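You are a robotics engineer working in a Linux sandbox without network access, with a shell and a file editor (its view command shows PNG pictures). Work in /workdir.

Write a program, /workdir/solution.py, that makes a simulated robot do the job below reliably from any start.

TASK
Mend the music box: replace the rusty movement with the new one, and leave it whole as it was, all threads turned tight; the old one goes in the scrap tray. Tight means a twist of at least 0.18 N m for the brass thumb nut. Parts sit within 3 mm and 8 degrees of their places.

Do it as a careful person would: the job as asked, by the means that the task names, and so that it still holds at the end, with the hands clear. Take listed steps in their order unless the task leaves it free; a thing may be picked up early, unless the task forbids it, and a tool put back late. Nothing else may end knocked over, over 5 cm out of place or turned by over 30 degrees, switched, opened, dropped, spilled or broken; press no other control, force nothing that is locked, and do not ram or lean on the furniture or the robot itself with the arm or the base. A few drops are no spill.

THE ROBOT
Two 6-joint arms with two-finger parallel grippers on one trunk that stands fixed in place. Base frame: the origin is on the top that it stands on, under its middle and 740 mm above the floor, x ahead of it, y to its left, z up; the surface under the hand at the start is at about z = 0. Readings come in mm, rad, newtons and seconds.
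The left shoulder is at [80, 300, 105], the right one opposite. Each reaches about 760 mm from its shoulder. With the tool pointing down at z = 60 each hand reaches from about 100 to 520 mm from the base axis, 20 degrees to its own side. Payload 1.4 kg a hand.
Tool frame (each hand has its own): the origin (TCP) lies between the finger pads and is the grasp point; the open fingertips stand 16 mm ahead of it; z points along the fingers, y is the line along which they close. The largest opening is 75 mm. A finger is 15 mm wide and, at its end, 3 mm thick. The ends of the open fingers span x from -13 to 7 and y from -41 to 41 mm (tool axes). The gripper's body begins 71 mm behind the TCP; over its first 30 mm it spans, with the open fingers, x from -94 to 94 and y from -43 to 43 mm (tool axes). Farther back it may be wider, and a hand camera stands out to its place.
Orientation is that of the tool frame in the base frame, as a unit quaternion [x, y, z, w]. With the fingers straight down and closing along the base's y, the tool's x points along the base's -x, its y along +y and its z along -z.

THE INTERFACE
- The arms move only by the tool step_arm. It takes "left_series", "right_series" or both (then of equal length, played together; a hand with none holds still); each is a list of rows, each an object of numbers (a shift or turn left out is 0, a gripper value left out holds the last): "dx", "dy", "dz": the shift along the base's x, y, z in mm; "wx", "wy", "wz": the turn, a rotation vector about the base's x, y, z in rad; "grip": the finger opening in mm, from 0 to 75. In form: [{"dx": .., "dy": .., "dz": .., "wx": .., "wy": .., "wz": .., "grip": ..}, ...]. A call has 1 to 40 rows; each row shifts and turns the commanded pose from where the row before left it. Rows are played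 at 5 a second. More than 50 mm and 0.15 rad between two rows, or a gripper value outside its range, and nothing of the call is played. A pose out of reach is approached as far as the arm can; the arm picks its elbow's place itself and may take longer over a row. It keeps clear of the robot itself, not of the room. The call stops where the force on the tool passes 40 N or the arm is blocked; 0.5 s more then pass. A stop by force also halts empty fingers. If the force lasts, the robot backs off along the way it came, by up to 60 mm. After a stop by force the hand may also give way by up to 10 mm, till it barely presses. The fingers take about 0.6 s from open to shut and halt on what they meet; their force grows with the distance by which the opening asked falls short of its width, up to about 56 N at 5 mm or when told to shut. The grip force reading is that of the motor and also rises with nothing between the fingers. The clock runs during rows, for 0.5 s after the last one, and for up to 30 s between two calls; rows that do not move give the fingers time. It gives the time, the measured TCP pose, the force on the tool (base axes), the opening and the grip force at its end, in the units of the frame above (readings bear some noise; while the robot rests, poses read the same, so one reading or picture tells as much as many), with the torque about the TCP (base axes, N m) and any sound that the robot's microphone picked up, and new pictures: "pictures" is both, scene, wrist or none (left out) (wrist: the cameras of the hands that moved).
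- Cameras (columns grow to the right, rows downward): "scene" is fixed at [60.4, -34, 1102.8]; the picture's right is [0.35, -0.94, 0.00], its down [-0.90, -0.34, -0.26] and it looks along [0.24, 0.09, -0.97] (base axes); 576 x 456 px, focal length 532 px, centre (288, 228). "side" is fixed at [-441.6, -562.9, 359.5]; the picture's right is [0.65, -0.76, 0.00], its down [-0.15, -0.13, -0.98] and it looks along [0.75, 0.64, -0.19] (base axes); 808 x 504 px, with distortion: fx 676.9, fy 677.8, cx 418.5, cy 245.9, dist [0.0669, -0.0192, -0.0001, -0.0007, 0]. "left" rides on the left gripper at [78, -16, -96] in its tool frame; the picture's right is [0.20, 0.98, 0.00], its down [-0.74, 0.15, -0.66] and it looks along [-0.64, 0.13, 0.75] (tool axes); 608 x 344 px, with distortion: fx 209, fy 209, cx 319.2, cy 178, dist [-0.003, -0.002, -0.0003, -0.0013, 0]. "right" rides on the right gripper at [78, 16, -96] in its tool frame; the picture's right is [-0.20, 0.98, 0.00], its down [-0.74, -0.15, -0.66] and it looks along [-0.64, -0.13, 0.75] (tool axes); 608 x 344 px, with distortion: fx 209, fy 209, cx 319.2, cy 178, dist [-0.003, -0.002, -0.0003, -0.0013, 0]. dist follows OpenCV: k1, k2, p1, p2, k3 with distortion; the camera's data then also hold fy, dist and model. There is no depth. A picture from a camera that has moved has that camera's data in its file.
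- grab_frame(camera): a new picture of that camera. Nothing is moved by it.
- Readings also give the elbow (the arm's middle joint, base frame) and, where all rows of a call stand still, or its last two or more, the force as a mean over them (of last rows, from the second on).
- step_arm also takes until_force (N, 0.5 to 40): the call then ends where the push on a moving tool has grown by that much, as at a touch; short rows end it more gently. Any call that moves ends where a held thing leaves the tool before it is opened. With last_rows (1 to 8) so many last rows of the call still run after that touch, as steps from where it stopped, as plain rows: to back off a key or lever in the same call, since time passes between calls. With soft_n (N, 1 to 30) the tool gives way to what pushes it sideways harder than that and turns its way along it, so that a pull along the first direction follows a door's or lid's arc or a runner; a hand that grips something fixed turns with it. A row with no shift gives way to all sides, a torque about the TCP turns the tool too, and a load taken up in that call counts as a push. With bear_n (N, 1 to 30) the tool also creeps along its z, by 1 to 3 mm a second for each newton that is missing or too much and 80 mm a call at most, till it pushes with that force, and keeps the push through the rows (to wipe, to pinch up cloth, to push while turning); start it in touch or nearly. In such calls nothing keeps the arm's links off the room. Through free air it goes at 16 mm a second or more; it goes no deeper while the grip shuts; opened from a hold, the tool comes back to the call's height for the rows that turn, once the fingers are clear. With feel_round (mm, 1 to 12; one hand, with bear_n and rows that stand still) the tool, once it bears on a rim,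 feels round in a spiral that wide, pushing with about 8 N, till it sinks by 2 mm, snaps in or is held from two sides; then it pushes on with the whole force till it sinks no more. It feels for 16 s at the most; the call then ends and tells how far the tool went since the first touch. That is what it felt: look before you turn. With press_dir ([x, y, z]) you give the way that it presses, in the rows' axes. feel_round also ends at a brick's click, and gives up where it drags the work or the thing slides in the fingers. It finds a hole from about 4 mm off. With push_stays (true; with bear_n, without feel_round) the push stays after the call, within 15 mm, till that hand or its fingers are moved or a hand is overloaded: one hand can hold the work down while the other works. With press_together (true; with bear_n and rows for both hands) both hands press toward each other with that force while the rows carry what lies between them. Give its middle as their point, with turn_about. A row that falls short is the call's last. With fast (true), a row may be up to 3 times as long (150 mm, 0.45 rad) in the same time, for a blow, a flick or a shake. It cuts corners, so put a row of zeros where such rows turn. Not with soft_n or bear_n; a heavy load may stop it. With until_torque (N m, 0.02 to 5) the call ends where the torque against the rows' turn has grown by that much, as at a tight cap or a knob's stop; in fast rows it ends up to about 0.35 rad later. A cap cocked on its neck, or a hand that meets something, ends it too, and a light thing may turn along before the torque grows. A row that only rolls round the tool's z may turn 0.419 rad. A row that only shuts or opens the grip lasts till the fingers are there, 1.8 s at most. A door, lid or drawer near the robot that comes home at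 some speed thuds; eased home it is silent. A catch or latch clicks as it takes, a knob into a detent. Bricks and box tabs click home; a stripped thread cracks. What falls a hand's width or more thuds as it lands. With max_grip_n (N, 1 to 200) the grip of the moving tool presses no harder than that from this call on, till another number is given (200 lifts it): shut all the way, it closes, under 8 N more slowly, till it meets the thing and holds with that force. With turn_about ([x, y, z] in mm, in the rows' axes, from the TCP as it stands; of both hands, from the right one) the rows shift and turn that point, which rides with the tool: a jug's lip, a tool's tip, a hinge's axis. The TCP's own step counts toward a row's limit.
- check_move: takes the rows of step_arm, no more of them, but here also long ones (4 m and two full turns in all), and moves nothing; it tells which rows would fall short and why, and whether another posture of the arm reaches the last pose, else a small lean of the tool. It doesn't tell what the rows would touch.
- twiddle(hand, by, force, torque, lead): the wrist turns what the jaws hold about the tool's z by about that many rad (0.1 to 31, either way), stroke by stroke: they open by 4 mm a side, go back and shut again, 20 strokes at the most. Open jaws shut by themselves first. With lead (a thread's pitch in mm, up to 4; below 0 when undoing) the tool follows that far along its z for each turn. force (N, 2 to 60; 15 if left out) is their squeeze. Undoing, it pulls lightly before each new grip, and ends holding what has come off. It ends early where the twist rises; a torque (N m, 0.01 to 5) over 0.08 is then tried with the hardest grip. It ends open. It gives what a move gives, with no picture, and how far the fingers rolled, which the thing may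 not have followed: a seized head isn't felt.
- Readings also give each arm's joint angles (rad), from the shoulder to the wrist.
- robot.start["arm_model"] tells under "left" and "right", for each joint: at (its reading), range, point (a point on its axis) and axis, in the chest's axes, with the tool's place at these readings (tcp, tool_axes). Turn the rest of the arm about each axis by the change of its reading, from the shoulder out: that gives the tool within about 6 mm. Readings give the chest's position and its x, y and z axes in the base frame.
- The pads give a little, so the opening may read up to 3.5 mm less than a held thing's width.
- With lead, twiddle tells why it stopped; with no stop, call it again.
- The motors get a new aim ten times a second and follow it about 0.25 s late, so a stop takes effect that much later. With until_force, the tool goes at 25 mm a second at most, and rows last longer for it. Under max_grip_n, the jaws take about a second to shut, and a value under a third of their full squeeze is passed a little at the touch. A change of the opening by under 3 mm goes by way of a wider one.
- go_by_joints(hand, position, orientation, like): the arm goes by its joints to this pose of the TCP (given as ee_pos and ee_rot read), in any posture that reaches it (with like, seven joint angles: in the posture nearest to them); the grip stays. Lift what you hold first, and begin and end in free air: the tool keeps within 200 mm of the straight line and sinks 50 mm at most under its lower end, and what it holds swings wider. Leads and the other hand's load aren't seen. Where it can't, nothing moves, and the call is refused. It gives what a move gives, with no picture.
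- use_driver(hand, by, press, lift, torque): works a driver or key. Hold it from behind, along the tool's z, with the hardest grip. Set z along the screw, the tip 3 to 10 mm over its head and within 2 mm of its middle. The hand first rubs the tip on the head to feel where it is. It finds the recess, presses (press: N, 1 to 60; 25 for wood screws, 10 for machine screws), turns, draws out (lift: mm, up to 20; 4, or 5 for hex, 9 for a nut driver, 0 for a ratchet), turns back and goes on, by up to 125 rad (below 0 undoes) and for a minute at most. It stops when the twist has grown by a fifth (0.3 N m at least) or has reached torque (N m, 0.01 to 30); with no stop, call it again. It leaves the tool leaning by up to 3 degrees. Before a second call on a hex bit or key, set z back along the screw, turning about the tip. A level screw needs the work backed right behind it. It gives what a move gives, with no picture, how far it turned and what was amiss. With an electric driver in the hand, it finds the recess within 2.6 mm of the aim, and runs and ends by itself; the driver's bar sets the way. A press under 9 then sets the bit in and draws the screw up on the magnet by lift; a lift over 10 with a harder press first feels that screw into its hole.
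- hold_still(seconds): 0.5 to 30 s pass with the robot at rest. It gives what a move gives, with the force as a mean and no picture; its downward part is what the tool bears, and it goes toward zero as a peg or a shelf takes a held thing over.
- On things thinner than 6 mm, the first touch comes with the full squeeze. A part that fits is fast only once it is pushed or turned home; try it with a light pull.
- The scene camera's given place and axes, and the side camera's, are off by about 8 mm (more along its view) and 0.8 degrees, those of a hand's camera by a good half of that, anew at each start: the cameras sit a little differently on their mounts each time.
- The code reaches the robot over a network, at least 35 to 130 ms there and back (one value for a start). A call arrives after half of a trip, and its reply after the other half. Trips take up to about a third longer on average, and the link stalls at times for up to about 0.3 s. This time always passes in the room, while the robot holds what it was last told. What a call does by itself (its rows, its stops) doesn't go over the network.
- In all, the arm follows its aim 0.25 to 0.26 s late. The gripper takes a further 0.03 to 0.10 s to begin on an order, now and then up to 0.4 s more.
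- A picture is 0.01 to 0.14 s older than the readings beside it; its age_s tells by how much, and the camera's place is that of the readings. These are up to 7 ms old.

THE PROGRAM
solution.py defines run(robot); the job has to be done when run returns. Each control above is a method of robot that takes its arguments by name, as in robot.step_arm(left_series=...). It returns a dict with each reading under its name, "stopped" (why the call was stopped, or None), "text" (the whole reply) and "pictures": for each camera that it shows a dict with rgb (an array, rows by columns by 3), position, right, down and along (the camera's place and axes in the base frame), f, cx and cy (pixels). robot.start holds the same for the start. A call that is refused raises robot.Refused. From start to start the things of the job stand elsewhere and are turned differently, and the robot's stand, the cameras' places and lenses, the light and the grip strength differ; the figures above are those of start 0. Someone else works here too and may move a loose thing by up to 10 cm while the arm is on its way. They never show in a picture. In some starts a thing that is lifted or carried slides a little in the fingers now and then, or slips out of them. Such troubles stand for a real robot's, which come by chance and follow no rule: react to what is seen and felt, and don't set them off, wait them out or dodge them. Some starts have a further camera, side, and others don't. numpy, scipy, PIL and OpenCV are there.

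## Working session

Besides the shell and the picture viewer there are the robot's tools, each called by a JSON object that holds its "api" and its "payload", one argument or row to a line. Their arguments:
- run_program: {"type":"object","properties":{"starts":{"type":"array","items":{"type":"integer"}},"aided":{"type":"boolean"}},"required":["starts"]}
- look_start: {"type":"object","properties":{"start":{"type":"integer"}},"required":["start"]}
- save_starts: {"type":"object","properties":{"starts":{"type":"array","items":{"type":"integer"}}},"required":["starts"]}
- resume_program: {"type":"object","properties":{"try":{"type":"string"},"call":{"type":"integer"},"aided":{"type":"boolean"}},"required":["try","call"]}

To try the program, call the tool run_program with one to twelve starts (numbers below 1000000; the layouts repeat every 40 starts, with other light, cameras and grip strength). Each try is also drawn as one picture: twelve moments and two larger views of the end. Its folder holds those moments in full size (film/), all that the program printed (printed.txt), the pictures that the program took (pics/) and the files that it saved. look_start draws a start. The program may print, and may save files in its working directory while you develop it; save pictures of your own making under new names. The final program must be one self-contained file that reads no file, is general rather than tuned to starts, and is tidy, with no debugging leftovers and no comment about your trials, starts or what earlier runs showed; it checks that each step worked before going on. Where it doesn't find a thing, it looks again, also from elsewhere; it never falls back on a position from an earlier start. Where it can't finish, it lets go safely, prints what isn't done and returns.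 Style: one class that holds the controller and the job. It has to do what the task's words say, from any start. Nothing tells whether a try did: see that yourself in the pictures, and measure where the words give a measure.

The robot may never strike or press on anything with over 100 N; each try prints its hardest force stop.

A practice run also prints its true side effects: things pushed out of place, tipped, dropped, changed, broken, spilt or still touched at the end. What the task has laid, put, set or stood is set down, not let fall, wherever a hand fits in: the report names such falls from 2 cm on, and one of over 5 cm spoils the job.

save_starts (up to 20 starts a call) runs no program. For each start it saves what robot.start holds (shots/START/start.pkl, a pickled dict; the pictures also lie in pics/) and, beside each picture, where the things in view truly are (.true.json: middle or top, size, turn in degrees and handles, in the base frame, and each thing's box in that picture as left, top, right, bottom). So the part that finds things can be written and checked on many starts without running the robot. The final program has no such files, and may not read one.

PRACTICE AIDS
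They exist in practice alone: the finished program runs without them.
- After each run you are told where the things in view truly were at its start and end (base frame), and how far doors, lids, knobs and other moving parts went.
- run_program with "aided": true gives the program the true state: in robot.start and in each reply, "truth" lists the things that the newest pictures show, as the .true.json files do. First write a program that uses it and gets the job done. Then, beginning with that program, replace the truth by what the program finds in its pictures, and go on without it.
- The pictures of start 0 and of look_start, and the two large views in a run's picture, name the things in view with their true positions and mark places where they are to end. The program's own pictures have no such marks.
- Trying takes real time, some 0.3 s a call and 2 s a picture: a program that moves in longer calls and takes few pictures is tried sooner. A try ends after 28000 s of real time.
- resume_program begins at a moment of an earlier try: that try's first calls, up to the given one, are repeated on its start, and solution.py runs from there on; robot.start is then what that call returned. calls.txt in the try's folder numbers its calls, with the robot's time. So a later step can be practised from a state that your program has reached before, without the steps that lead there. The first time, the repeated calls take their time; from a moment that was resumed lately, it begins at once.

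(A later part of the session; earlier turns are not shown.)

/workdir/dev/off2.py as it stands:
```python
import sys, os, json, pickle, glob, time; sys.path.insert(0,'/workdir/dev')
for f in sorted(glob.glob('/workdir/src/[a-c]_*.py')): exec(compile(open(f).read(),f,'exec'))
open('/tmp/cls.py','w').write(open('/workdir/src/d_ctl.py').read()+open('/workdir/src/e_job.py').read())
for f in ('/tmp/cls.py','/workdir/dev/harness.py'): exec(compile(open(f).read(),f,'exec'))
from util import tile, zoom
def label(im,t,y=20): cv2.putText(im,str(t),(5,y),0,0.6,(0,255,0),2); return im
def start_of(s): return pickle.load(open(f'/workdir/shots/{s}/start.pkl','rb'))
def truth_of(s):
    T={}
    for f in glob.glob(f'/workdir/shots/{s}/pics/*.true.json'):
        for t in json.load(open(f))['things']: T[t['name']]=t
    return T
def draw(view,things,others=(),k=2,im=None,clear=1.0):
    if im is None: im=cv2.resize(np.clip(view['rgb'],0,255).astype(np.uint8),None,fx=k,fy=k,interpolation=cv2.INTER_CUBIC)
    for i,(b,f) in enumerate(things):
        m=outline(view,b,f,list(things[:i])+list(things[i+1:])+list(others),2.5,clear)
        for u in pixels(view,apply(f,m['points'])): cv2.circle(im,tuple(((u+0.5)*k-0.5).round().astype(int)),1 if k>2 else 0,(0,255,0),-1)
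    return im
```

```bash
cd /workdir; ls dev; cat dev/build.sh; echo ------; cat dev/harness.py 2>/dev/null || ls dev/*.py; echo -----; cat dev/sum.sh dev/tr.sh dev/sub.py; echo ----; cat dev/dry.py
```

```text
base.py
build.sh
ctl.py
dry.py
ex1.py
ex2.py
ex3.py
ex4.py
ex5.py
ex6.py
ex7.py
ex8.py
ex9.py
exlib.py
f.pkl
g.pkl
g2.pkl
geo.py
harness.py
inhand.py
merits.py
model.py
off.py
off2.py
old
s006_140.pkl
show.py
sub.py
sum.sh
tr.sh
util.py
views.pkl
vis.py
wrap.py
#!/bin/bash
# usage: build.sh "args of develop"
cd /workdir; (cat src/[a-e]_*.py dev/harness.py dev/wrap.py; echo "def run(robot): develop(robot,$1)") > solution.py; python3 -m py_compile solution.py
------


import pickle, time, glob, os, traceback
np.set_printoptions(precision=2, suppress=True, linewidth=220)
class Rec:
    """Development only: logs every call, and replays the first calls of an earlier try."""
    def __init__(s, robot, replay=None, upto=10**9, folder='.', n0=0):
        s._r=robot; s.truth=[]; s.n=n0; s.calls=[]; s.m=None; s.snaps=open(folder+'/snaps.pkl','wb'); s.old=[]; s.upto=upto; s.folder=folder
        s.Refused=getattr(robot,'Refused',KeyError); s.f=open(folder+'/trace.txt','w'); s.t0=time.time(); s.out=open(folder+'/calls.pkl','wb')
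        if replay: s.old=read_calls(replay); s.start=s.old[0][2]
        else: s.start=robot.start
        s._keep('start',{},s.start)
    def _keep(s,name,kw,res):
        r=res
        if isinstance(res,dict) and res.get('pictures'):
            r=dict(res,pictures={c:dict(p,rgb=cv2.imencode('.png',np.asarray(p['rgb']),[cv2.IMWRITE_PNG_COMPRESSION,1])[1]) for c,p in res['pictures'].items()})
        if s._r is not None: pickle.dump((name,dict(kw,_n=s.n),r),s.out); s.out.flush()
    def snap(s,m,tag=''):
        d={k:v for k,v in m.__dict__.items() if k not in('robot','view')}; d['now']={k:v for k,v in d['now'].items() if k not in('pictures',)}
        pickle.dump((s.n,tag,d),s.snaps); s.snaps.flush()
    def say(s,*a): print('   ',*a,file=s.f,flush=True)
    def __getattr__(s,name):
        def call(**kw):
            s.n+=1
            if s.n<len(s.old) and s.n<=s.upto:
                nm,k0,res=s.old[s.n]
                if nm!=name: s.say('REPLAY MISMATCH',s.n,nm,name); raise SystemExit('replay mismatch at %d %s %s'%(s.n,nm,name))
            elif s._r is None: raise SystemExit('end of replay')
            else:
                try: res=getattr(s._r,name)(**kw)
                except s.Refused as e: res={'refused':str(e),'text':'REFUSED '+str(e)}
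            s._keep(name,kw,res); s.truth=res.get('truth') or s.truth
            h='left' if 'left_series' in kw or kw.get('hand')=='left' or kw.get('camera')=='left' else 'right'
            k={a:(len(b) if a.endswith('series') else b) for a,b in kw.items()}
            extra=[l for l in res['text'].split('\n') if not l.startswith(('left_','right_','t:','chest')) and 'joints allow' not in l]
            if name!='grab_frame' and h+'_ee_pos' in res: print(s.n,name,k,'t',res['t'],res[h+'_ee_pos'],'F',res[h+'_ft_force'],'T',res[h+'_wrist_torque'],'g',res[h+'_grip_width'],res[h+'_grip_force'],res.get('stopped') or '',*extra,file=s.f,flush=True)
            else: print(s.n,name,k,*([] if name=='grab_frame' else extra),file=s.f,flush=True)
            if 'refused' in res: raise s.Refused(res['refused'])
            return res
        return call
def read_calls(run):
    out=[]
    with open(glob.glob('/workdir/runs/%s*/calls.pkl'%run)[0],'rb') as f:
        while True:
            try: name,kw,r=pickle.load(f)
            except EOFError: break
            if isinstance(r,dict):
                for p in (r.get('pictures') or {}).values(): p['rgb']=cv2.imdecode(p['rgb'],1)
            out.append((name,kw,r))
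    return out
def read_snaps(run):
    out=[]
    with open(glob.glob('/workdir/runs/%s*/snaps.pkl'%run)[0],'rb') as f:
        while True:
            try: out.append(pickle.load(f))
            except EOFError: return out
def revive(d,robot=None):
    m=Mender.__new__(Mender)
    m.__dict__.update(d); m.robot=robot
    return m
def calls_by_n(run):
    return {kw.get('_n',i):(name,kw,r) for i,(name,kw,r) in enumerate(read_calls(run))}
-----
#!/bin/bash
# one line a run, with every setback
for d in /workdir/runs/$1*; do echo "$(basename $d): $(grep -a 'DONE' $d/trace.txt | sed 's/^ *//') $(grep -a STEP $d/trace.txt | tail -1 | sed 's/^ *//')"; cut -c1-200 $d/printed.txt | sort | uniq -c | head -8; grep -a "^[A-Za-z]*Error" $d/trace.txt | cut -c1-200; done
#!/bin/bash
# usage: tr.sh run [from-step [to-step]]
f=$(ls -d /workdir/runs/$1 /workdir/runs/$1_* 2>/dev/null | head -1)
awk -v a="${2:-0}" -v b="${3:-99}" '/^ +STEP/{s=$2} s>=a && s<=b' $f/trace.txt | grep -v "grab_frame" | sed "s/step_arm //; s/'left_series': /L/; s/'right_series': /R/; s/np.float64//g; s/'max_grip_n': /g/; s/'fast': True/fast/; s/; the commanded pose.*//" | cut -c1-${W:-230}
def sub(p,*pairs):
    p='/workdir/src/'+{'a':'a_geo','b':'b_see','c':'c_model','d':'d_ctl','e':'e_job','f':'f_run'}[p]+'.py'; s=open(p).read()
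    for a,b in zip(pairs[::2],pairs[1::2]):
        assert s.count(a)==1,(p,a,s.count(a)); s=s.replace(a,b)
    open(p,'w').write(s)
def cut(p,start,end,new):
    p='/workdir/src/'+{'a':'a_geo','b':'b_see','c':'c_model','d':'d_ctl','e':'e_job','f':'f_run'}[p]+'.py'; s=open(p).read()
    assert s.count(start)==1,(start,s.count(start)); i=s.index(start); j=s.index(end,i+1) if end else len(s); open(p,'w').write(s[:i]+new+s[j:])
----
exec(open('/workdir/dev/off2.py').read())
class Fake:
    def __init__(s,st):
        s.start=st; s.now={k:v for k,v in st.items() if k not in('pictures','arm_model')}; s.arms={h:arm_of(st,h) for h in HANDS}
        s.q={h:np.array(st[h+'_joint angles'])[JOINTS] for h in HANDS}; s.cmd={h:pose(st[h+'_ee_pos'],Rotation.from_quat(st[h+'_ee_rot']).as_matrix()) for h in HANDS}; s.log=[]; s.worst=(99,)
    def step_arm(s,**k):
        h='left' if 'left_series' in k else 'right'; path=[]
        for r in k[h+'_series']:
            c=s.cmd[h]; s.cmd[h]=pose(c[:3,3]+[r.get(a,0) for a in('dx','dy','dz')],turn([r.get(a,0) for a in('wx','wy','wz')])@c[:3,:3])
            s.q[h]=joints_for(s.arms[h],s.cmd[h],s.q[h]); path.append(s.q[h]); assert slack(s.arms[h],s.q[h])>-0.01
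            if 'grip' in r: s.now[h+'_grip_width']=r['grip']
        m=s.m
        if s.watch:
            room=m.room(h,path,s.now[h+'_grip_width'])
            if room<s.worst[0]: s.worst=(int(room),s.label)
        f=s.cmd[h]; q=np.zeros(7); q[JOINTS]=s.q[h]
        s.now=dict(s.now,**{h+'_ee_pos':f[:3,3],h+'_ee_rot':Rotation.from_matrix(f[:3,:3]).as_quat(),h+'_joint angles':q,'stopped':None,'text':'','t':s.now['t']+0.6+0.2*len(path),h+'_wrist_torque':[0,0,0.5]})
        return s.now
    def check_move(s,**k): return {}
class Dry(Mender):
    def look(s,h,*n): return {k:1.0 for k in SHAPES}
    def play(s,h,path,grip=None,rest=0,free=False,**k): return Mender.play(s,h,path,grip,rest,False,**k)
    def confirm(s,h,n): return True
    def calibrate(s,h):
        ok=[s.peek(h,s.at('board')[:3,3],sw,b,170) for sw,b in((0,130),(0.9,60),(-0.9,40))]; assert all(ok),ok; s.calibrated.add(h)
    def grip(s,h,n,f=None): s.robot.now[h+'_grip_width']=GRIPS[kind(n)][3]; s.now=s.robot.now; s.robot.log.append(h[0].upper()) if s.robot.log[-1:]!=[h[0].upper()] else 0
    def travel(s,h,goal,grip=None,lean=0.0):
        s.robot.watch=True; Mender.travel(s,h,goal,grip,lean); s.robot.watch=False
    def release(s,h,n,p):
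        Mender.release(s,h,n,p)
        if p: s.frames[n][2,3]=s.seat(n)[1][2,3]+THREAD*(kind(n)=='nut')
        else: s.robot.log.append('%s(%d,%d)'%(n.split()[0][:3],*s.at(n)[:2,3]))
    def know(s,n,b,f,sp):
        if b is None: s.frames[n]=f
    def tighten(s,n):
        h,lo,hi=s.come_to(n,1); s.roll(h,n,hi,lo); s.frames[n]=s.seat(n)[1]; s.slide(h,raised(s.at(h),22)); s.robot.log.append('%s%.1f'%(h[0],hi-lo))
    def choose(s,n,gb):
        h,g=Mender.choose(s,n,gb); r=radius(s.arms[h],(s.at(n)@g)[:3,3]); l=np.pi-tilt(s.at(n)@g)
        if n=='new movement' and (r<190 or l>0.2): s.robot.log.append('[r%d l%.1f]'%(r,l))
        return h,g
    def prepare(s):
        T=s.T; P=lambda t,dy=0,z=0: upright(t['centre'][:2]+[z],np.radians(t['yaw']+dy))
        s.enter('board',None,P(T['music box case'],90),[0]*6); s.enter('case','board',CASE,[0]*6)
        for p in SEATS:
            if p!='new movement': s.enter(p,*s.seat(p),[0]*6)
        for n,t,dy in(('tray','scrap tray',0),('mat','blue parts mat',0),('leaflet','leaflet',90),('new movement','new movement',0)): s.enter(n,None,P(T[t],dy,T[t]['foot_top_z'][0]),[0]*6)
        for h in HANDS: s.park(h); s.drag[h]*=0
for n in map(int,sys.argv[1:]):
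    t0=time.time(); r=Fake(start_of(n)); m=r.m=Dry(r); m.T=truth_of(n); r.watch=False
    for h in HANDS: m.drag[h]*=0
    try:
        for r.label,step in m.steps(): step()
    except Exception as e: print(n,'FAIL',r.label,repr(e)); traceback.print_exc() if not isinstance(e,RuntimeError) else 0
    print(n,'t%d cpu%d'%(r.now['t'],time.time()-t0),r.worst,' '.join(r.log),flush=True)
```

```bash
cd /workdir; ls; ls tries 2>/dev/null | tail -30; cat dev/show.py; cat dev/merits.py; cat dev/inhand.py
```

```text
__pycache__
alltruth.txt
dev
pics
runs
shots
solution.py
src
start0
v
exec(open('/workdir/dev/off2.py').read())
def show(run,ns,k=2,cols=2,crop=None):
    C=calls_by_n(run); S=read_snaps(run); ims=[]
    for n in ns:
        d=[s for s in S if s[0]==n][0][2]; m=revive(d); name,kw,r=C[n]; cam=kw['camera']; v=view_of(r['pictures'][cam])
        sc=m.scenery(cam); im=draw(v,sc[2:],sc[:2],k=k)
        if crop: im=im[crop[1]*k:crop[3]*k,crop[0]*k:crop[2]*k].copy()
        ims.append(label(im,n))
    tile(ims,cols)
if __name__=='__main__' and len(sys.argv)>2:
    show(sys.argv[1],[int(a) for a in sys.argv[2:]],k=2,cols=1 if len(sys.argv)<5 else 2,crop=None if len(sys.argv)<5 else (120,0,520,344))
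exec(open('/workdir/dev/off2.py').read())
import copy
out={}
for run in sys.argv[1:]:
    C=calls_by_n(run); S=read_snaps(run); seen=set()
    for n,tag,d in S:
        if tag!='look' or n in seen: continue
        seen.add(n); m=revive(d); cam=C[n][1]['camera']; v=view_of(C[n][2]['pictures'][cam]); m.learn=lambda *a: None
        for name in SHAPES:
            if name in('mat','leaflet') or name not in m.frames: continue
            f=m.relative(name,cam+' camera')[0]
            if np.linalg.norm(f[:3,3])>260: continue
            where='hand' if m.root(name) in HANDS else 'box' if m.root(name)=='board' else 'table'
            q=m.measure(cam,v,name)
            if q is None: continue
            keep=m.frames[name]; m.frames[name]=pose((0,9,0))@keep; a=m.measure(cam,v,name); m.frames[name]=keep
            out.setdefault((name if 'mov' in name else kind(name),where),[]).append((q,a or 0,n))
for k,v in sorted(out.items()):
    v=np.array(v); print(k,len(v),'present',np.percentile(v[:,0],[0,20,50,100]),'worst at',int(v[v[:,0].argmin(),2]),'| 9 mm off',np.percentile(v[:,1],[50,80,100]))
exec(open('/workdir/dev/off2.py').read())
for d in sorted(glob.glob('/workdir/runs/%s*'%sys.argv[1])):
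    run=os.path.basename(d); S=read_snaps(run+'/' if 0 else run) if 0 else None
    S=[]
    with open(d+'/snaps.pkl','rb') as f:
        while True:
            try: S.append(pickle.load(f))
            except EOFError: break
    out=[]; cur=None
    for n,tag,s in S:
        if tag!='look': continue
        h=[(k,p) for k,p in s['parent'].items() if p in HANDS and k in SHAPES]
        if not h: cur=None; continue
        k=h[0][0]
        if cur is None or cur[0]!=k: cur=[k,s['frames'][k],0,0,n]; out.append(cur)
        st=step_of(inv(cur[1])@s['frames'][k]); cur[2]=max(cur[2],np.linalg.norm(st[:3])); cur[3]=max(cur[3],np.degrees(np.linalg.norm(st[3:5])))
    print(run,' '.join('%s@%d z%.1f:%.1f/%.0f°'%(c[0][:3],c[4],apply(c[1],GRIPS[kind(c[0])][0])[2],c[2],c[3]) for c in out))
```

```bash
cd /workdir; cat dev/wrap.py; cat dev/off2.py; ls runs | tail -30; du -sh runs; df -h /workdir | tail -1
```

```text
def _wrap(name,after):
    f=getattr(Mender,name)
    def g(self,*a,**k):
        r=f(self,*a,**k); after(self,r,*a,**k); return r
    setattr(Mender,name,g)
TN={'case':'music box case','cover':'pale wooden cover','dish':'silver ring dish','cone':'pink ring cone','tray':'scrap tray','mat':'blue parts mat'}
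def _short(n): return n.replace(' movement','').replace('left ','L').replace('right ','R')
def _look(m,r,hand,*names):
    R=m.robot; b=inv(m.at('board')); hn=m.held(hand)
    R.say('look',' '.join('%s %.2f'%(_short(n),q) for n,q in r.items() if q),'| tool',apply(b,m.at(hand)[:3,3]).round(1),*( ['held',apply(b,m.at(hn)[:3,3]).round(1),'in hand',m.frames[hn][:3,3].round(1),'tilt %.1f'%np.degrees(tilt(m.at(hn)))] if hn else []))
    T=R.truth; c=[t for t in T if t['name']==TN['case']]
    want=[n for n in ([hn] if hn else [])+list(names)]
    for n in want:
        R.say('truth',_short(n),[(t['centre'],t['yaw'],t.get('tilt'),t['foot_top_z'][0]) for t in T if t['name']==TN.get(n,'brass thumb nut' if 'nut' in n else n)],'est',m.at(n)[:3,3].round(1),'%.0f'%np.degrees(heading(m.at(n))),'board',m.at('board')[:2,3].round(1))
    R.snap(m,'look')
_wrap('look',_look)
_wrap('settle',lambda m,r,h,goal,*a,**k: m.robot.say('settled',np.array(m.miss(h,goal))*[1,1,57]))
_wrap('spot',lambda m,r,cam,view,name,*a: m.robot.say('spot',cam,name,r,*([m.at(name)[:3,3].round(),'%.0f'%np.degrees(heading(m.at(name)))] if r else [])))
_wrap('choose',lambda m,r,name,gb: m.robot.say('choose',name,r[0],'yaw %.2f'%wrap(heading(m.at(name)@r[1])+np.pi),'lean %.2f'%(np.pi-tilt(r[1]))))
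_wrap('free_spot',lambda m,r,*a: m.robot.say('free spot',r[:3,3],'%.2f'%heading(r)))
_wrap('swing',lambda m,r,*a: m.robot.say('swing',r))
_wrap('calibrate',lambda m,r,h: m.robot.say('calibrated',np.degrees(m.state[SLOT[h]]),m.at('board')[:2,3]))
_wrap('recover',lambda m,r,n: m.robot.say('RECOVERED',n))
def develop(robot,resume=None,stop=None):
    first=0; t0=time.time()
    if resume:
        n,tag,d=[s for s in read_snaps(resume[0]) if s[0]==resume[1] and s[1].startswith('step')][-1]; robot=Rec(robot,n0=n); m=revive(d,robot); first=int(tag.split()[1])
    else: robot=Rec(robot); m=Mender(robot)
    for i,(label,step) in enumerate(m.steps()):
        if i<first: continue
        if i==stop: break
        robot.say('STEP',i,label,'call',robot.n,'t',m.now['t'],'real %.0f cpu %.0f'%(time.time()-t0,time.process_time())); robot.snap(m,'step %d'%i)
        try: step()
        except Exception: robot.say('FAILED',traceback.format_exc()); print('FAILED',label); return
    robot.say('DONE',m.now['t'],'real %.0f cpu %.0f'%(time.time()-t0,time.process_time())); robot.snap(m,'step %d'%i)
import sys, os, json, pickle, glob, time; sys.path.insert(0,'/workdir/dev')
for f in sorted(glob.glob('/workdir/src/[a-c]_*.py')): exec(compile(open(f).read(),f,'exec'))
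open('/tmp/cls.py','w').write(open('/workdir/src/d_ctl.py').read()+open('/workdir/src/e_job.py').read())
for f in ('/tmp/cls.py','/workdir/dev/harness.py'): exec(compile(open(f).read(),f,'exec'))
from util import tile, zoom
def label(im,t,y=20): cv2.putText(im,str(t),(5,y),0,0.6,(0,255,0),2); return im
def start_of(s): return pickle.load(open(f'/workdir/shots/{s}/start.pkl','rb'))
def truth_of(s):
    T={}
    for f in glob.glob(f'/workdir/shots/{s}/pics/*.true.json'):
        for t in json.load(open(f))['things']: T[t['name']]=t
    return T
def draw(view,things,others=(),k=2,im=None,clear=1.0):
    if im is None: im=cv2.resize(np.clip(view['rgb'],0,255).astype(np.uint8),None,fx=k,fy=k,interpolation=cv2.INTER_CUBIC)
    for i,(b,f) in enumerate(things):
        m=outline(view,b,f,list(things[:i])+list(things[i+1:])+list(others),2.5,clear)
        for u in pixels(view,apply(f,m['points'])): cv2.circle(im,tuple(((u+0.5)*k-0.5).round().astype(int)),1 if k>2 else 0,(0,255,0),-1)
    return im
003_start1
004_start19
004_start2
004_start38
004_start7
005_start38
006_start38
007_start38
008_start38
009_start38
010_start38
011_start38
012_start38
013_start38
014_start1
014_start38
015_start38
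016_start38
017_start0
017_start12
017_start17
017_start2
017_start28
017_start3
017_start30
017_start9
866M	runs
/dev/vda        252G  2.6G   79G   4% /
```

View /workdir/start0/pics/000_scene.png

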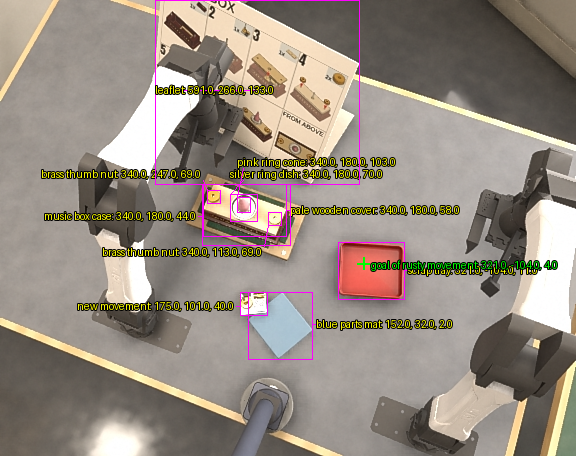

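```bash
cd /workdir; W=260 dev/tr.sh 017_start3 5 5 | head -60; echo; W=260 dev/tr.sh 017_start30 5 5 | head -50
```

```text
    STEP 5 take off the cover call 162 t 365.0 real 561 cpu 32
    choose cover left yaw -1.58 lean 0.00
    choose cover left yaw -1.58 lean 0.00
163 {L30} t 372.0 [341.7, 80.2, 92.3] F [-0.6, -0.2, 1.6] T [0.04, -0.01, 0.05] g 74.9 0.0 
    look board 0.57 case 0.28 rusty 0.50 cover 0.56 | tool [-0.4 -0.4 92.3]
165 {L5} t 374.1 [342.6, 80.2, 74.3] F [-0.4, -0.3, 1.3] T [-0.01, 0.06, 0.02] g 74.9 0.0 
    look board 0.50 case 0.27 rusty 0.53 cover 0.63 | tool [ 0.2 -1.1 74.2]
    truth cover [([340.0, 79.0, 58.0], -90.0, 0, 54.0)] est [342.4  75.6  54.1] -1 board [342.7  76. ]
    settled [0.69 1.58 0.42]
167 {L2, g25} t 376.6 [342.2, 81.0, 74.6] F [-1.4, 1.8, 0.1] T [0.0, -0.01, 0.01] g 57.3 26.0 
168 {L9} t 379.0 [343.7, 79.4, 120.8] F [-1.6, 2.1, -2.4] T [-0.01, -0.06, -0.01] g 57.3 25.8 
    look board 0.48 case 0.45 cover 0.75 | tool [  1.7  -2.1 121.1] held [  2.   -2.5 101.1] in hand [-0.1  0.1 20. ] tilt 1.1
    truth cover [([341.0, 78.0, 104.0], -90.0, 1, 100.0)] est [344.7  73.8 101.1] -1 board [342.7  76. ]
    free spot [335. 400.   0.] 1.56
170 {L33} t 381.5 [368.3, 135.7, 132.3] F [-6.2, 4.3, -2.9] T [0.01, -0.06, -0.05] g 37.1 0.0 stopped in row 8 (left hand): the held thing left the tool
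171 {L31} t 388.4 [179.0, 450.1, 146.5] F [2.1, 2.5, 1.0] T [0.0, 0.04, -0.03] g 1.0 0.1 
    spot scene cover True [416. 123.  -0.] -1
    RECOVERED cover
173 {L2, g200} t 390.4 [179.0, 447.9, 144.9] F [0.0, 1.3, 1.2] T [0.01, 0.0, -0.01] g 74.9 0.1 
174 {L6} t 392.2 [179.4, 445.8, 167.2] F [-1.2, -1.4, -1.2] T [0.01, -0.03, 0.0] g 74.9 0.0 
    RECOVERED cover
175 {L2, g200} t 393.3 [179.4, 445.0, 165.5] F [0.5, 2.1, 1.9] T [-0.03, 0.02, -0.02] g 74.9 0.0 
176 {L6} t 395.1 [180.0, 444.1, 187.4] F [-0.8, -0.8, -2.1] T [0.04, 0.0, -0.05] g 74.9 0.0 
    RECOVERED cover
177 {L2, g200} t 396.2 [179.2, 443.0, 184.8] F [0.4, 1.7, 1.4] T [0.04, 0.01, -0.01] g 74.9 0.0 
178 {L6} t 398.0 [178.6, 440.5, 205.6] F [-0.4, 0.5, -0.3] T [-0.01, 0.04, 0.0] g 74.9 0.1 
    RECOVERED cover
179 {L2, g200} t 399.1 [179.0, 439.5, 204.8] F [-1.0, 0.4, 0.7] T [-0.02, -0.01, -0.01] g 74.9 0.1 
180 {L6} t 400.9 [179.9, 438.4, 226.3] F [-1.2, -0.4, -2.1] T [0.03, -0.03, 0.01] g 74.9 0.1 
    RECOVERED cover
181 {L2, g200} t 402.0 [180.0, 436.3, 223.5] F [0.6, 0.7, -0.3] T [-0.03, 0.0, 0.01] g 74.9 0.0 
182 {L6} t 403.8 [182.6, 435.6, 244.1] F [-0.4, -0.4, -2.9] T [0.03, -0.02, 0.03] g 74.9 0.1 
    RECOVERED cover
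183 {L2, g200} t 404.9 [184.5, 433.9, 242.1] F [-0.5, 0.5, 2.6] T [-0.06, 0.03, -0.07] g 74.9 0.0 
184 {L6} t 406.7 [187.8, 433.0, 263.6] F [-1.9, -1.0, -1.7] T [0.02, -0.02, 0.01] g 74.9 0.1 
    RECOVERED cover
185 {L2, g200} t 407.8 [188.6, 431.8, 262.2] F [-1.1, 1.0, 1.3] T [-0.03, 0.02, -0.05] g 74.9 0.1 
186 {L6} t 409.6 [191.5, 430.0, 284.4] F [-0.6, 0.0, -2.6] T [0.02, -0.05, 0.0] g 74.9 0.1 
    RECOVERED cover
187 {L2, g200} t 410.7 [193.2, 427.7, 283.3] F [-0.6, 1.3, 2.7] T [-0.05, 0.01, -0.05] g 74.9 0.2 
188 {L6} t 412.5 [192.8, 423.6, 305.4] F [-1.0, 0.4, 0.0] T [0.0, 0.05, 0.04] g 74.9 0.0 
    RECOVERED cover
189 {L2, g200} t 413.6 [193.8, 420.3, 303.4] F [-0.8, 1.3, -0.6] T [0.02, -0.01, -0.02] g 74.9 0.2 
190 {L6} t 415.4 [193.2, 416.9, 325.4] F [0.0, -0.4, 0.7] T [-0.01, 0.03, 0.0] g 74.9 0.0 
    RECOVERED cover
191 {L2, g200} t 416.5 [194.2, 414.6, 323.2] F [-0.6, 0.8, -1.2] T [0.01, -0.02, -0.02] g 74.9 0.1 
192 {L6} t 418.3 [194.8, 411.5, 345.5] F [1.7, -0.5, 2.1] T [-0.01, 0.03, 0.03] g 74.9 0.1 
    RECOVERED cover
    FAILED Traceback (most recent call last):
  File "solution.py", line 1487, in develop
    try: step()
         ~~~~^^
  File "solution.py", line 1384, in <lambda>
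    + [("take off the cover", lambda: self.bring("cover")),
                                      ~~~~~~~~~~^^^^^^^^^
  File "solution.py", line 1252, in bring
    raise RuntimeError("the %s couldn't be moved" % name)
RuntimeError: the cover couldn't be moved


    STEP 5 take off the cover call 176 t 371.1 real 584 cpu 37
    choose cover right yaw 1.54 lean 0.00
    choose cover right yaw 1.54 lean 0.00
177 {R40} t 379.9 [316.4, -71.2, 121.0] F [1.1, 1.2, 0.5] T [-0.05, 0.03, -0.05] g 74.9 0.0 
178 {R9} t 382.3 [286.0, -13.2, 91.6] F [1.4, 2.0, 1.5] T [0.01, 0.03, -0.07] g 74.9 0.1 
    look board 0.46 case 0.43 rusty 0.56 cover 0.63 | tool [ 0.  -2.2 89.4]
180 {R5} t 384.2 [287.6, -11.7, 80.9] F [-0.2, -0.1, 1.0] T [-0.01, 0.03, 0.03] g 74.9 0.1 
    look board 0.55 case 0.35 rusty 0.58 cover 0.63 | tool [ 1.6 -0.9 78.6]
    truth cover [([291.0, -21.0, 58.0], -90.0, 0, 54.0)] est [290.5 -22.7  54.2] -1 board [290.1 -22.3]
182 {R7} t 386.7 [286.9, -11.8, 74.5] F [-1.3, -1.4, 0.0] T [-0.06, 0.01, -0.03] g 74.9 0.0 
    settled [ 0.73 -0.48  0.49]
183 {R2, g25} t 388.6 [286.6, -12.0, 75.0] F [-1.6, -0.5, -1.1] T [-0.02, -0.03, 0.01] g 57.7 23.1 
184 {R9} t 390.9 [285.5, -11.9, 117.0] F [3.5, 4.3, 2.4] T [-0.08, -0.01, 0.02] g 34.3 0.0 stopped in row 9 (right hand): the held thing left the tool
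185 {R23} t 396.1 [192.0, -457.6, 150.1] F [2.2, -2.4, 1.6] T [-0.02, 0.05, 0.0] g 0.0 25.3 
    spot scene cover False
    spot scene cover False
    spot side cover False
    spot side cover False
    FAILED Traceback (most recent call last):
  File "solution.py", line 1246, in bring
    self.take_up(name, base)
    ~~~~~~~~~~~~^^^^^^^^^^^^
  File "solution.py", line 1150, in take_up
    self.slide(hand, raised(self.at(hand), SEATS[name][3][0] + 5 if seated else 20), lean=0.2)
    ~~~~~~~~~~^^^^^^^^^^^^^^^^^^^^^^^^^^^^^^^^^^^^^^^^^^^^^^^^^^^^^^^^^^^^^^^^^^^^^^^^^^^^^^^^
  File "solution.py", line 880, in slide
    self.play(hand, sum((self.line(hand, a, b, pace, lean) for a, b in zip(poses, goals)), []), rest=1, **options)
    ~~~~~~~~~^^^^^^^^^^^^^^^^^^^^^^^^^^^^^^^^^^^^^^^^^^^^^^^^^^^^^^^^^^^^^^^^^^^^^^^^^^^^^^^^^^^^^^^^^^^^^^^^^^^^^
  File "solution.py", line 834, in play
    raise RuntimeError("a move ended early: %s" % (reply["stopped"] or "out of reach"))
RuntimeError: a move ended early: stopped in row 9 (right hand): the held thing left the tool

During handling of the above exception, another exception occurred:

Traceback (most recent call last):
  File "solution.py", line 1487, in develop
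    try: step()
         ~~~~^^
  File "solution.py", line 1384, in <lambda>
    + [("take off the cover", lambda: self.bring("cover")),
                                      ~~~~~~~~~~^^^^^^^^^
  File "solution.py", line 1251, in bring
    self.recover(name)
    ~~~~~~~~~~~~^^^^^^
  File "solution.py", line 1458, in g
    r=f(self,*a,**k); after(self,r,*a,**k); return r
  File "solution.py", line 1259, in recover
    self.search(name, self.at(name))
    ~~~~~~~~~~~^^^^^^^^^^^^^^^^^^^^^
  File "solution.py", line 1104, in search
```

```bash
cd /workdir; W=260 dev/tr.sh 017_start12 5 8 | head -150
```

```text
    STEP 5 take off the cover call 175 t 360.3 real 573 cpu 39
    choose cover right yaw 1.54 lean 0.00
    choose cover right yaw 1.54 lean 0.00
176 {R20} t 365.1 [338.4, -16.2, 89.6] F [0.6, 0.8, 0.8] T [-0.02, 0.03, 0.06] g 74.6 0.1 
    look board 0.56 case 0.26 rusty 0.62 cover 0.58 | tool [-2.  -1.3 88.7]
178 {R5} t 367.1 [339.6, -15.7, 71.1] F [2.9, 4.0, 0.6] T [-0.02, 0.02, -0.01] g 74.6 0.2 
    look board 0.53 case 0.29 rusty 0.59 cover 0.63 | tool [-1.4 -0.3 69.7]
    truth cover [([340.0, -21.0, 58.0], -90.0, 0, 54.0)] est [342.8 -25.9  54. ] -2 board [342.8 -25.3]
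    settled [ 1.35 -2.85  0.12]
180 {R2, g25} t 369.0 [339.4, -15.9, 70.4] F [-0.9, -1.9, 0.1] T [0.04, -0.06, 0.04] g 63.6 25.0 
181 {R2, g200} t 370.2 [340.0, -16.0, 70.5] F [1.1, 0.6, -0.2] T [0.01, 0.01, -0.02] g 75.0 0.1 
182 {R6} t 371.9 [338.5, -18.0, 92.2] F [-1.0, -1.4, -1.4] T [0.02, -0.01, -0.02] g 75.0 0.2 
    RECOVERED cover
    choose cover right yaw 1.54 lean 0.00
    choose cover right yaw 1.54 lean 0.00
183 {R6} t 373.7 [339.9, -16.3, 93.6] F [2.4, 2.2, 2.3] T [-0.01, 0.01, -0.01] g 75.0 0.0 
    look board 0.49 case 0.23 rusty 0.57 cover 0.49 | tool [-0.8 -0.7 92.2]
185 {R5} t 375.7 [340.0, -16.4, 73.4] F [2.6, 2.5, 1.3] T [-0.04, 0.0, 0.02] g 75.0 0.1 
    look board 0.54 case 0.20 rusty 0.60 cover 0.48 | tool [-0.7 -0.9 72.2]
    truth cover [([339.0, -21.0, 58.0], -90.0, 0, 54.0)] est [342.5 -26.1  54. ] -2 board [342.7 -25.5]
    settled [ 0.48 -0.36  0.45]
187 {R2, g25} t 377.6 [340.2, -16.8, 72.3] F [0.8, 2.3, -0.5] T [-0.06, -0.01, -0.02] g 63.6 25.4 
188 {R2, g200} t 378.8 [340.7, -16.3, 73.4] F [1.0, 1.2, 0.5] T [0.01, -0.02, -0.03] g 75.0 0.2 
189 {R6} t 380.5 [339.8, -17.3, 95.5] F [-1.0, -2.2, -1.7] T [0.01, -0.02, -0.01] g 75.0 0.0 
    RECOVERED cover
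    choose cover right yaw 1.54 lean 0.00
    choose cover right yaw 1.54 lean 0.00
190 {R4} t 381.9 [340.9, -15.5, 94.3] F [0.4, 0.0, 0.9] T [0.0, 0.02, 0.02] g 75.0 0.0 
    look board 0.58 case 0.24 rusty 0.26 cover 0.56 | tool [-0.2 -0.2 93.3]
192 {R5} t 384.0 [340.0, -16.1, 72.3] F [1.1, 1.3, 0.3] T [-0.03, 0.05, -0.01] g 75.0 0.0 
    look board 0.53 case 0.28 rusty 0.36 cover 0.58 | tool [-1.  -1.  71.1]
    truth cover [([340.0, -20.0, 58.0], -90.0, 0, 54.0)] est [342.5 -25.7  54. ] -1 board [342.7 -25.1]
    settled [ 0.79 -1.44  0.25]
194 {R2, g25} t 386.1 [339.8, -16.1, 72.7] F [0.6, 0.6, -0.5] T [-0.01, -0.05, -0.01] g 57.5 25.8 
195 {R9} t 388.5 [338.8, -17.3, 122.0] F [-1.7, -1.5, -2.2] T [0.02, -0.04, 0.02] g 57.5 26.0 
    look board 0.49 cover 0.63 | tool [ -1.9  -2.1 121.1] held [ -1.7  -1.4 103.8] in hand [-0.5 -0.1 17.3] tilt 0.5
    truth cover [([338.0, -21.0, 108.0], -90.0, 0, 103.0)] est [341.1 -26.6 103.8] -1 board [342.7 -25.2]
    free spot [ 235. -425.    0.] -1.59
197 {R25} t 394.4 [246.6, -428.0, 35.5] F [-0.6, 0.1, 0.6] T [0.04, 0.0, 0.03] g 57.5 26.1 
    look cover 0.81 | tool [ -92.4 -405.6   35.7] held [ -91.3 -405.9   18.3] in hand [-0.7 -0.2 17.4] tilt 0.7
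    truth cover [([249.0, -425.0, 23.0], -180.0, 1, 17.0)] est [ 240.5 -428.5   18.5] -91 board [342.7 -25.2]
199 {R8} t 396.7 [244.1, -426.7, 16.4] F [-0.7, 0.1, 5.3] T [-0.11, -0.02, 0.03] g 57.5 25.7 
200 {R2, g200} t 397.7 [243.4, -426.2, 17.1] F [-2.0, 0.8, -0.7] T [0.0, 0.0, 0.04] g 71.4 0.1 
201 {R3} t 398.9 [243.8, -426.5, 34.4] F [-0.2, -0.8, -1.6] T [-0.05, -0.05, 0.0] g 71.4 0.1 
    look cover 0.87 | tool [ -94.4 -403.9   34.9]
    truth cover [([246.0, -424.0, 4.0], -180.0, 0, 0.0)] est [ 238.1 -427.4    0. ] -91 board [342.6 -25.3]
    STEP 6 scrap the rusty movement call 202 t 398.9 real 632 cpu 42
    choose rusty movement right yaw -1.07 lean 0.00
    choose rusty movement right yaw -1.07 lean 0.00
203 {R28} t 405.8 [337.6, -19.1, 124.8] F [-5.7, -5.4, -3.1] T [0.09, 0.01, 0.08] g 34.3 0.1 
    look board 0.54 case 0.36 rusty 0.10 | tool [ -1.7  -2.6 124.8]
205 {R12} t 409.2 [337.4, -17.9, 66.2] F [0.2, 0.0, 1.8] T [-0.04, 0.04, 0.0] g 34.3 0.0 
    look board 0.41 case 0.29 rusty 0.19 | tool [-1.5 -2.  65.9]
    truth rusty [([339.0, -34.0, 59.0], -90.0, 0, 22.0)] est [341.4 -38.3  22.2] -92 board [342.7 -25.3]
207 {R7} t 411.7 [338.7, -15.6, 65.3] F [-0.9, -0.4, 1.4] T [0.01, 0.03, -0.02] g 34.3 0.0 
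    settled [1.21 0.76 0.37]
208 {R2, g35} t 413.5 [337.4, -16.1, 65.4] F [0.6, 0.5, 0.1] T [-0.02, 0.04, 0.02] g 11.1 32.5 
209 {R8} t 415.6 [336.0, -17.5, 96.3] F [-0.2, -0.2, -3.0] T [0.03, -0.04, -0.02] g 11.1 32.6 
    look board 0.51 case 0.28 rusty 0.38 | tool [-3.5 -0.8 95.4] held [ -3.5 -15.3  53.5] in hand [-12.4  -6.7  42. ] tilt 1.0
    truth rusty [([337.0, -36.0, 90.0], -90.0, 1, 52.0)] est [338.9 -40.5  53.5] -92 board [342.7 -25.2]
211 {R17} t 420.1 [430.3, -229.3, 86.6] F [0.7, 1.8, 0.9] T [-0.01, 0.02, -0.03] g 11.1 32.0 
    look rusty 0.32 | tool [  90.7 -209.9   86.4] held [  89.8 -224.6   44.8] in hand [-12.5  -6.7  41.7] tilt 0.5
    truth rusty [([429.0, -244.0, 82.0], -97.0, 1, 45.0)] est [ 426.5 -252.2   44.5] -98 board [342.7 -25.2]
    spot right tray True [ 419. -259.    0.] 80
213 {R5} t 422.1 [423.5, -237.7, 54.6] F [0.2, 0.4, 1.8] T [-0.02, 0.04, 0.04] g 11.1 32.9 
    look rusty 0.28 | tool [  85.  -218.1   56.6] held [  83.  -232.4   15. ] in hand [-12.5  -6.8  41.7] tilt 0.7
    truth rusty [([422.0, -252.0, 50.0], -99.0, 0, 13.0)] est [ 419.3 -259.9   14.8] -101 board [342.7 -25.3]
215 {R6} t 424.0 [423.5, -237.8, 44.8] F [3.0, 0.3, 8.1] T [-0.23, 0.01, -0.03] g 10.9 32.5 
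216 {R2, g200} t 425.1 [422.7, -237.5, 45.2] F [-2.9, 0.4, -0.2] T [0.01, -0.03, -0.04] g 24.8 0.1 
217 {R7} t 427.1 [422.7, -237.3, 99.5] F [1.0, -0.2, -2.1] T [0.0, -0.04, -0.02] g 24.8 0.0 
    look rusty 0.25 | tool [  83.  -217.3  100.1]
    truth rusty [([422.0, -252.0, 41.0], -99.0, 0, 4.0)] est [ 418.2 -260.5    4. ] -101 board [342.7 -25.2]
    STEP 7 fit the new movement call 218 t 427.1 real 672 cpu 45
219 check_move {R7} every row is in reach
    choose new movement right yaw 1.46 lean 0.00
220 check_move {R7} every row is in reach
    choose new movement right yaw 1.46 lean 0.00
221 {R26} t 433.5 [239.3, -272.4, 114.9] F [1.2, -0.1, 0.3] T [0.03, 0.06, -0.05] g 33.8 0.1 
    look board 0.36 | tool [-102.4 -254.3  115. ]
    spot right new movement True [ 215. -280.   -0.] -152
223 {R15} t 437.6 [228.7, -271.8, 44.5] F [0.4, -0.5, 1.4] T [0.0, 0.03, -0.01] g 33.8 0.1 
    look new 0.44 | tool [-113.1 -254.4   43.3]
    truth new [([216.0, -280.0, 40.0], -153.0, 6, 0.0)] est [ 215.1 -279.4    1.4] -154 board [342.6 -25.3]
    settled [ 0.63 -0.99  1.1 ]
225 {R2, g35} t 439.5 [229.2, -271.5, 44.5] F [1.6, -0.3, 2.0] T [-0.01, 0.02, 0.01] g 11.2 33.8 
226 {R5} t 441.1 [227.8, -271.8, 61.3] F [-0.6, 0.1, -1.1] T [-0.01, -0.03, 0.01] g 11.2 34.2 
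    look board 0.32 new 0.51 | tool [-113.2 -253.7   60.9] held [-121.  -256.9   19.3] in hand [ 5.5 10.8 40.7] tilt 5.2
    truth new [([214.0, -280.0, 56.0], -152.0, 6, 17.0)] est [ 214.7 -278.7   19.3] -154 board [342.6 -25.2]
228 {R17} t 445.3 [334.7, -16.5, 110.0] F [2.3, 1.1, 1.4] T [-0.05, 0.07, 0.0] g 11.2 33.6 
    look board 0.73 case 0.38 new 0.41 | tool [ -5.   -2.7 108.2] held [ -5.1 -14.6  67.7] in hand [ 5.5 11.  40.4] tilt 1.2
    truth new [([336.0, -36.0, 105.0], -90.0, 2, 67.0)] est [337.3 -39.7  67.7] -92 board [342.7 -25.2]
230 {R3} t 446.8 [336.6, -15.1, 103.3] F [0.3, 1.3, 0.6] T [0.02, 0.04, 0.0] g 11.2 33.7 
    look board 0.73 case 0.41 new 0.45 | tool [ -3.   -1.4 101.4] held [ -2.4 -13.6  61.1] in hand [ 5.6 11.1 40.2] tilt 0.5
    truth new [([338.0, -35.0, 98.0], -90.0, 3, 60.0)] est [340.1 -38.8  61.1] -92 board [342.7 -25.2]
232 {R7} t 449.2 [337.1, -14.0, 99.5] F [-0.1, -0.8, -0.3] T [0.01, 0.06, -0.01] g 11.2 33.7 
233 {R7} t 451.1 [338.3, -14.1, 101.2] F [-1.0, 0.3, 0.0] T [0.0, 0.02, -0.01] g 11.2 33.6 
234 {R7} t 453.1 [337.0, -14.8, 99.3] F [0.0, 0.9, -0.7] T [0.01, 0.06, 0.0] g 11.2 33.6 
235 {R7} t 455.0 [337.9, -14.7, 99.8] F [-1.0, -1.1, -0.1] T [0.02, 0.06, -0.01] g 11.2 33.6 
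    settled [0.23 0.09 0.45]
    look board 0.61 case 0.41 new 0.51 | tool [-3.   0.  97.9] held [ -2.  -12.4  57.9] in hand [ 5.5 11.2 39.9] tilt 0.3
    truth new [([338.0, -33.0, 95.0], -89.0, 3, 57.0)] est [340.5 -37.6  57.9] -91 board [342.8 -25.2]
237 {R7} t 457.4 [338.6, -14.9, 98.8] F [-0.4, -0.4, 0.6] T [0.01, 0.04, -0.02] g 11.2 34.4 
238 {R7} t 459.3 [338.6, -14.8, 100.4] F [-0.8, 0.2, 0.4] T [-0.03, 0.01, -0.02] g 11.2 33.7 
239 {R7} t 461.3 [338.7, -15.1, 99.0] F [-0.5, 0.2, 0.2] T [0.05, 0.04, 0.01] g 11.2 33.5 
    settled [ 0.46 -0.43  0.08]
240 {R7} t 463.2 [338.5, -16.2, 87.3] F [0.1, 1.7, 0.4] T [-0.01, 0.06, -0.03] g 11.2 34.3 
241 {R4} t 464.6 [338.0, -15.4, 77.0] F [-0.1, -0.5, 0.0] T [0.0, 0.08, 0.02] g 11.2 33.8 
    look board 0.74 case 0.43 new 0.50 | tool [-2.3 -1.  75. ] held [ -1.4 -13.4  35.2] in hand [ 5.4 11.3 39.8] tilt 0.5
    truth new [([339.0, -35.0, 72.0], -90.0, 3, 34.0)] est [341.1 -38.6  35.2] -92 board [342.8 -25.2]
243 {R7} t 467.1 [338.5, -16.1, 73.6] F [-1.0, -1.3, -0.2] T [0.03, 0.06, 0.0] g 11.2 34.0 
244 {R7} t 469.0 [338.3, -15.1, 75.9] F [-0.7, -0.7, 0.1] T [0.02, 0.03, -0.05] g 11.2 33.5 
    settled [0.05 1.05 0.2 ]
    look board 0.63 case 0.47 new 0.49 | tool [-2.6 -0.1 73.9] held [ -1.6 -12.4  34.1] in hand [ 5.4 11.3 39.7] tilt 0.5
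    truth new [([338.0, -34.0, 71.0], -89.0, 3, 33.0)] est [340.9 -37.6  34.1] -92 board [342.8 -25.2]
246 {R7} t 471.4 [338.9, -15.9, 74.0] F [0.9, 1.1, 1.0] T [0.03, 0.09, -0.04] g 11.2 33.6 
    settled [ 0.3  -0.83  0.16]
247 {R7} t 473.4 [338.9, -15.0, 67.6] F [-0.4, 0.5, 2.0] T [-0.08, 0.01, 0.01] g 11.2 33.8 
248 {R3} t 474.6 [337.5, -14.7, 66.1] F [1.4, 2.2, 4.5] T [-0.15, 0.07, -0.01] g 11.2 33.9 
249 {R4} t 475.9 [337.1, -14.8, 64.8] F [1.1, 1.4, 7.2] T [-0.04, 0.28, -0.04] g 11.2 33.2 
250 {R2, g200} t 477.1 [337.1, -14.6, 65.2] F [0.2, 0.2, 0.1] T [-0.01, 0.06, 0.02] g 25.2 0.1 
251 {R9} t 479.4 [336.9, -15.0, 119.7] F [0.1, 0.0, -1.6] T [0.07, 0.0, -0.03] g 25.2 0.0 
    look board 0.57 case 0.42 new 0.63 | tool [ -3.   -0.9 117.2]
    STEP 8 fit the cover call 252 t 479.4 real 756 cpu 49
    choose cover right yaw -0.02 lean 0.00
    choose cover right yaw -0.02 lean 0.00
253 {R37} t 487.8 [247.8, -430.8, 52.8] F [0.4, 0.2, 1.4] T [0.0, 0.05, 0.04] g 75.0 0.0 
    look cover 0.87 | tool [ -90.6 -408.5   54. ]
    truth cover [([246.0, -424.0, 4.0], -180.0, 0, 0.0)] est [ 238.4 -428.    -0. ] -91 board [342.9 -25.1]
255 {R8} t 490.1 [245.7, -428.9, 18.7] F [0.5, -0.2, 1.8] T [-0.01, 0.04, 0.08] g 75.0 0.1 
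    look cover 0.87 | tool [ -92.5 -407.1   19.7]
    truth cover [([246.0, -424.0, 4.0], -180.0, 0, 0.0)] est [ 238.6 -427.9    0. ] -91 board [342.9 -25.1]
257 {R7} t 492.2 [243.9, -427.4, 16.9] F [1.2, -0.1, 1.6] T [-0.04, 0.04, 0.02] g 75.0 0.1 
    settled [ 0.76 -0.89  0.34]
258 {R2, g25} t 494.2 [244.2, -426.8, 16.7] F [-1.1, 0.3, 0.1] T [0.01, -0.04, 0.01] g 57.5 25.6 
259 {R5} t 495.8 [243.7, -426.2, 34.0] F [-0.3, -0.4, -2.8] T [-0.01, -0.01, 0.03] g 57.5 25.2 
    look cover 0.84 | tool [ -94.7 -404.3   35. ] held [ -94.1 -404.5   17.7] in hand [-0.7 -0.3 17.3] tilt 0.7
    truth cover [([246.0, -424.0, 21.0], -180.0, 0, 17.0)] est [ 238.  -427.    17.3] -91 board [342.9 -25.1]
261 {R22} t 500.9 [335.4, -15.6, 126.4] F [-2.9, -3.5, -2.4] T [0.03, 0.0, -0.09] g 57.5 25.8 
    look board 0.49 cover 0.63 | tool [ -5.2  -0.3 126.1] held [ -5.1   0.4 108.9] in hand [-0.5 -0.2 17.2] tilt 0.7
    truth cover [([335.0, -20.0, 112.0], -90.0, 0, 107.0)] est [338.  -24.7 108.9] -2 board [342.9 -25.1]
263 {R3} t 502.3 [339.3, -17.8, 119.6] F [2.2, 3.7, 1.6] T [-0.04, 0.07, -0.04] g 57.5 26.0 
    look board 0.51 cover 0.64 | tool [ -2.   -2.5 119. ] held [ -1.9  -2.1 101.8] in hand [-0.5 -0.2 17.2] tilt 0.3
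    truth cover [([337.0, -21.0, 105.0], -90.0, 1, 100.0)] est [341.1 -27.2 101.8] -2 board [342.9 -25.1]
265 {R7} t 504.4 [339.0, -17.6, 113.2] F [-2.8, -1.3, -2.0] T [0.0, -0.01, -0.03] g 57.5 25.7 
266 {R7} t 506.5 [340.2, -16.7, 118.7] F [-2.2, -2.8, -1.2] T [0.03, 0.02, 0.0] g 57.5 25.6 
267 {R7} t 508.4 [340.2, -17.4, 115.9] F [-3.0, -2.2, -2.1] T [0.01, 0.01, -0.01] g 57.5 25.6 
268 {R7} t 510.4 [340.5, -18.0, 115.8] F [-3.8, -3.8, -3.4] T [0.05, 0.02, -0.03] g 57.5 26.1 
    settled [ 1.39 -1.55  0.26]
    look board 0.57 cover 0.64 | tool [ -0.6  -2.7 115.6] held [-0.5 -2.2 98.4] in hand [-0.5 -0.2 17.2] tilt 0.3
    truth cover [([339.0, -22.0, 101.0], -90.0, 0, 97.0)] est [342.5 -27.5  98.4] -2 board [342.9 -25.2]
```

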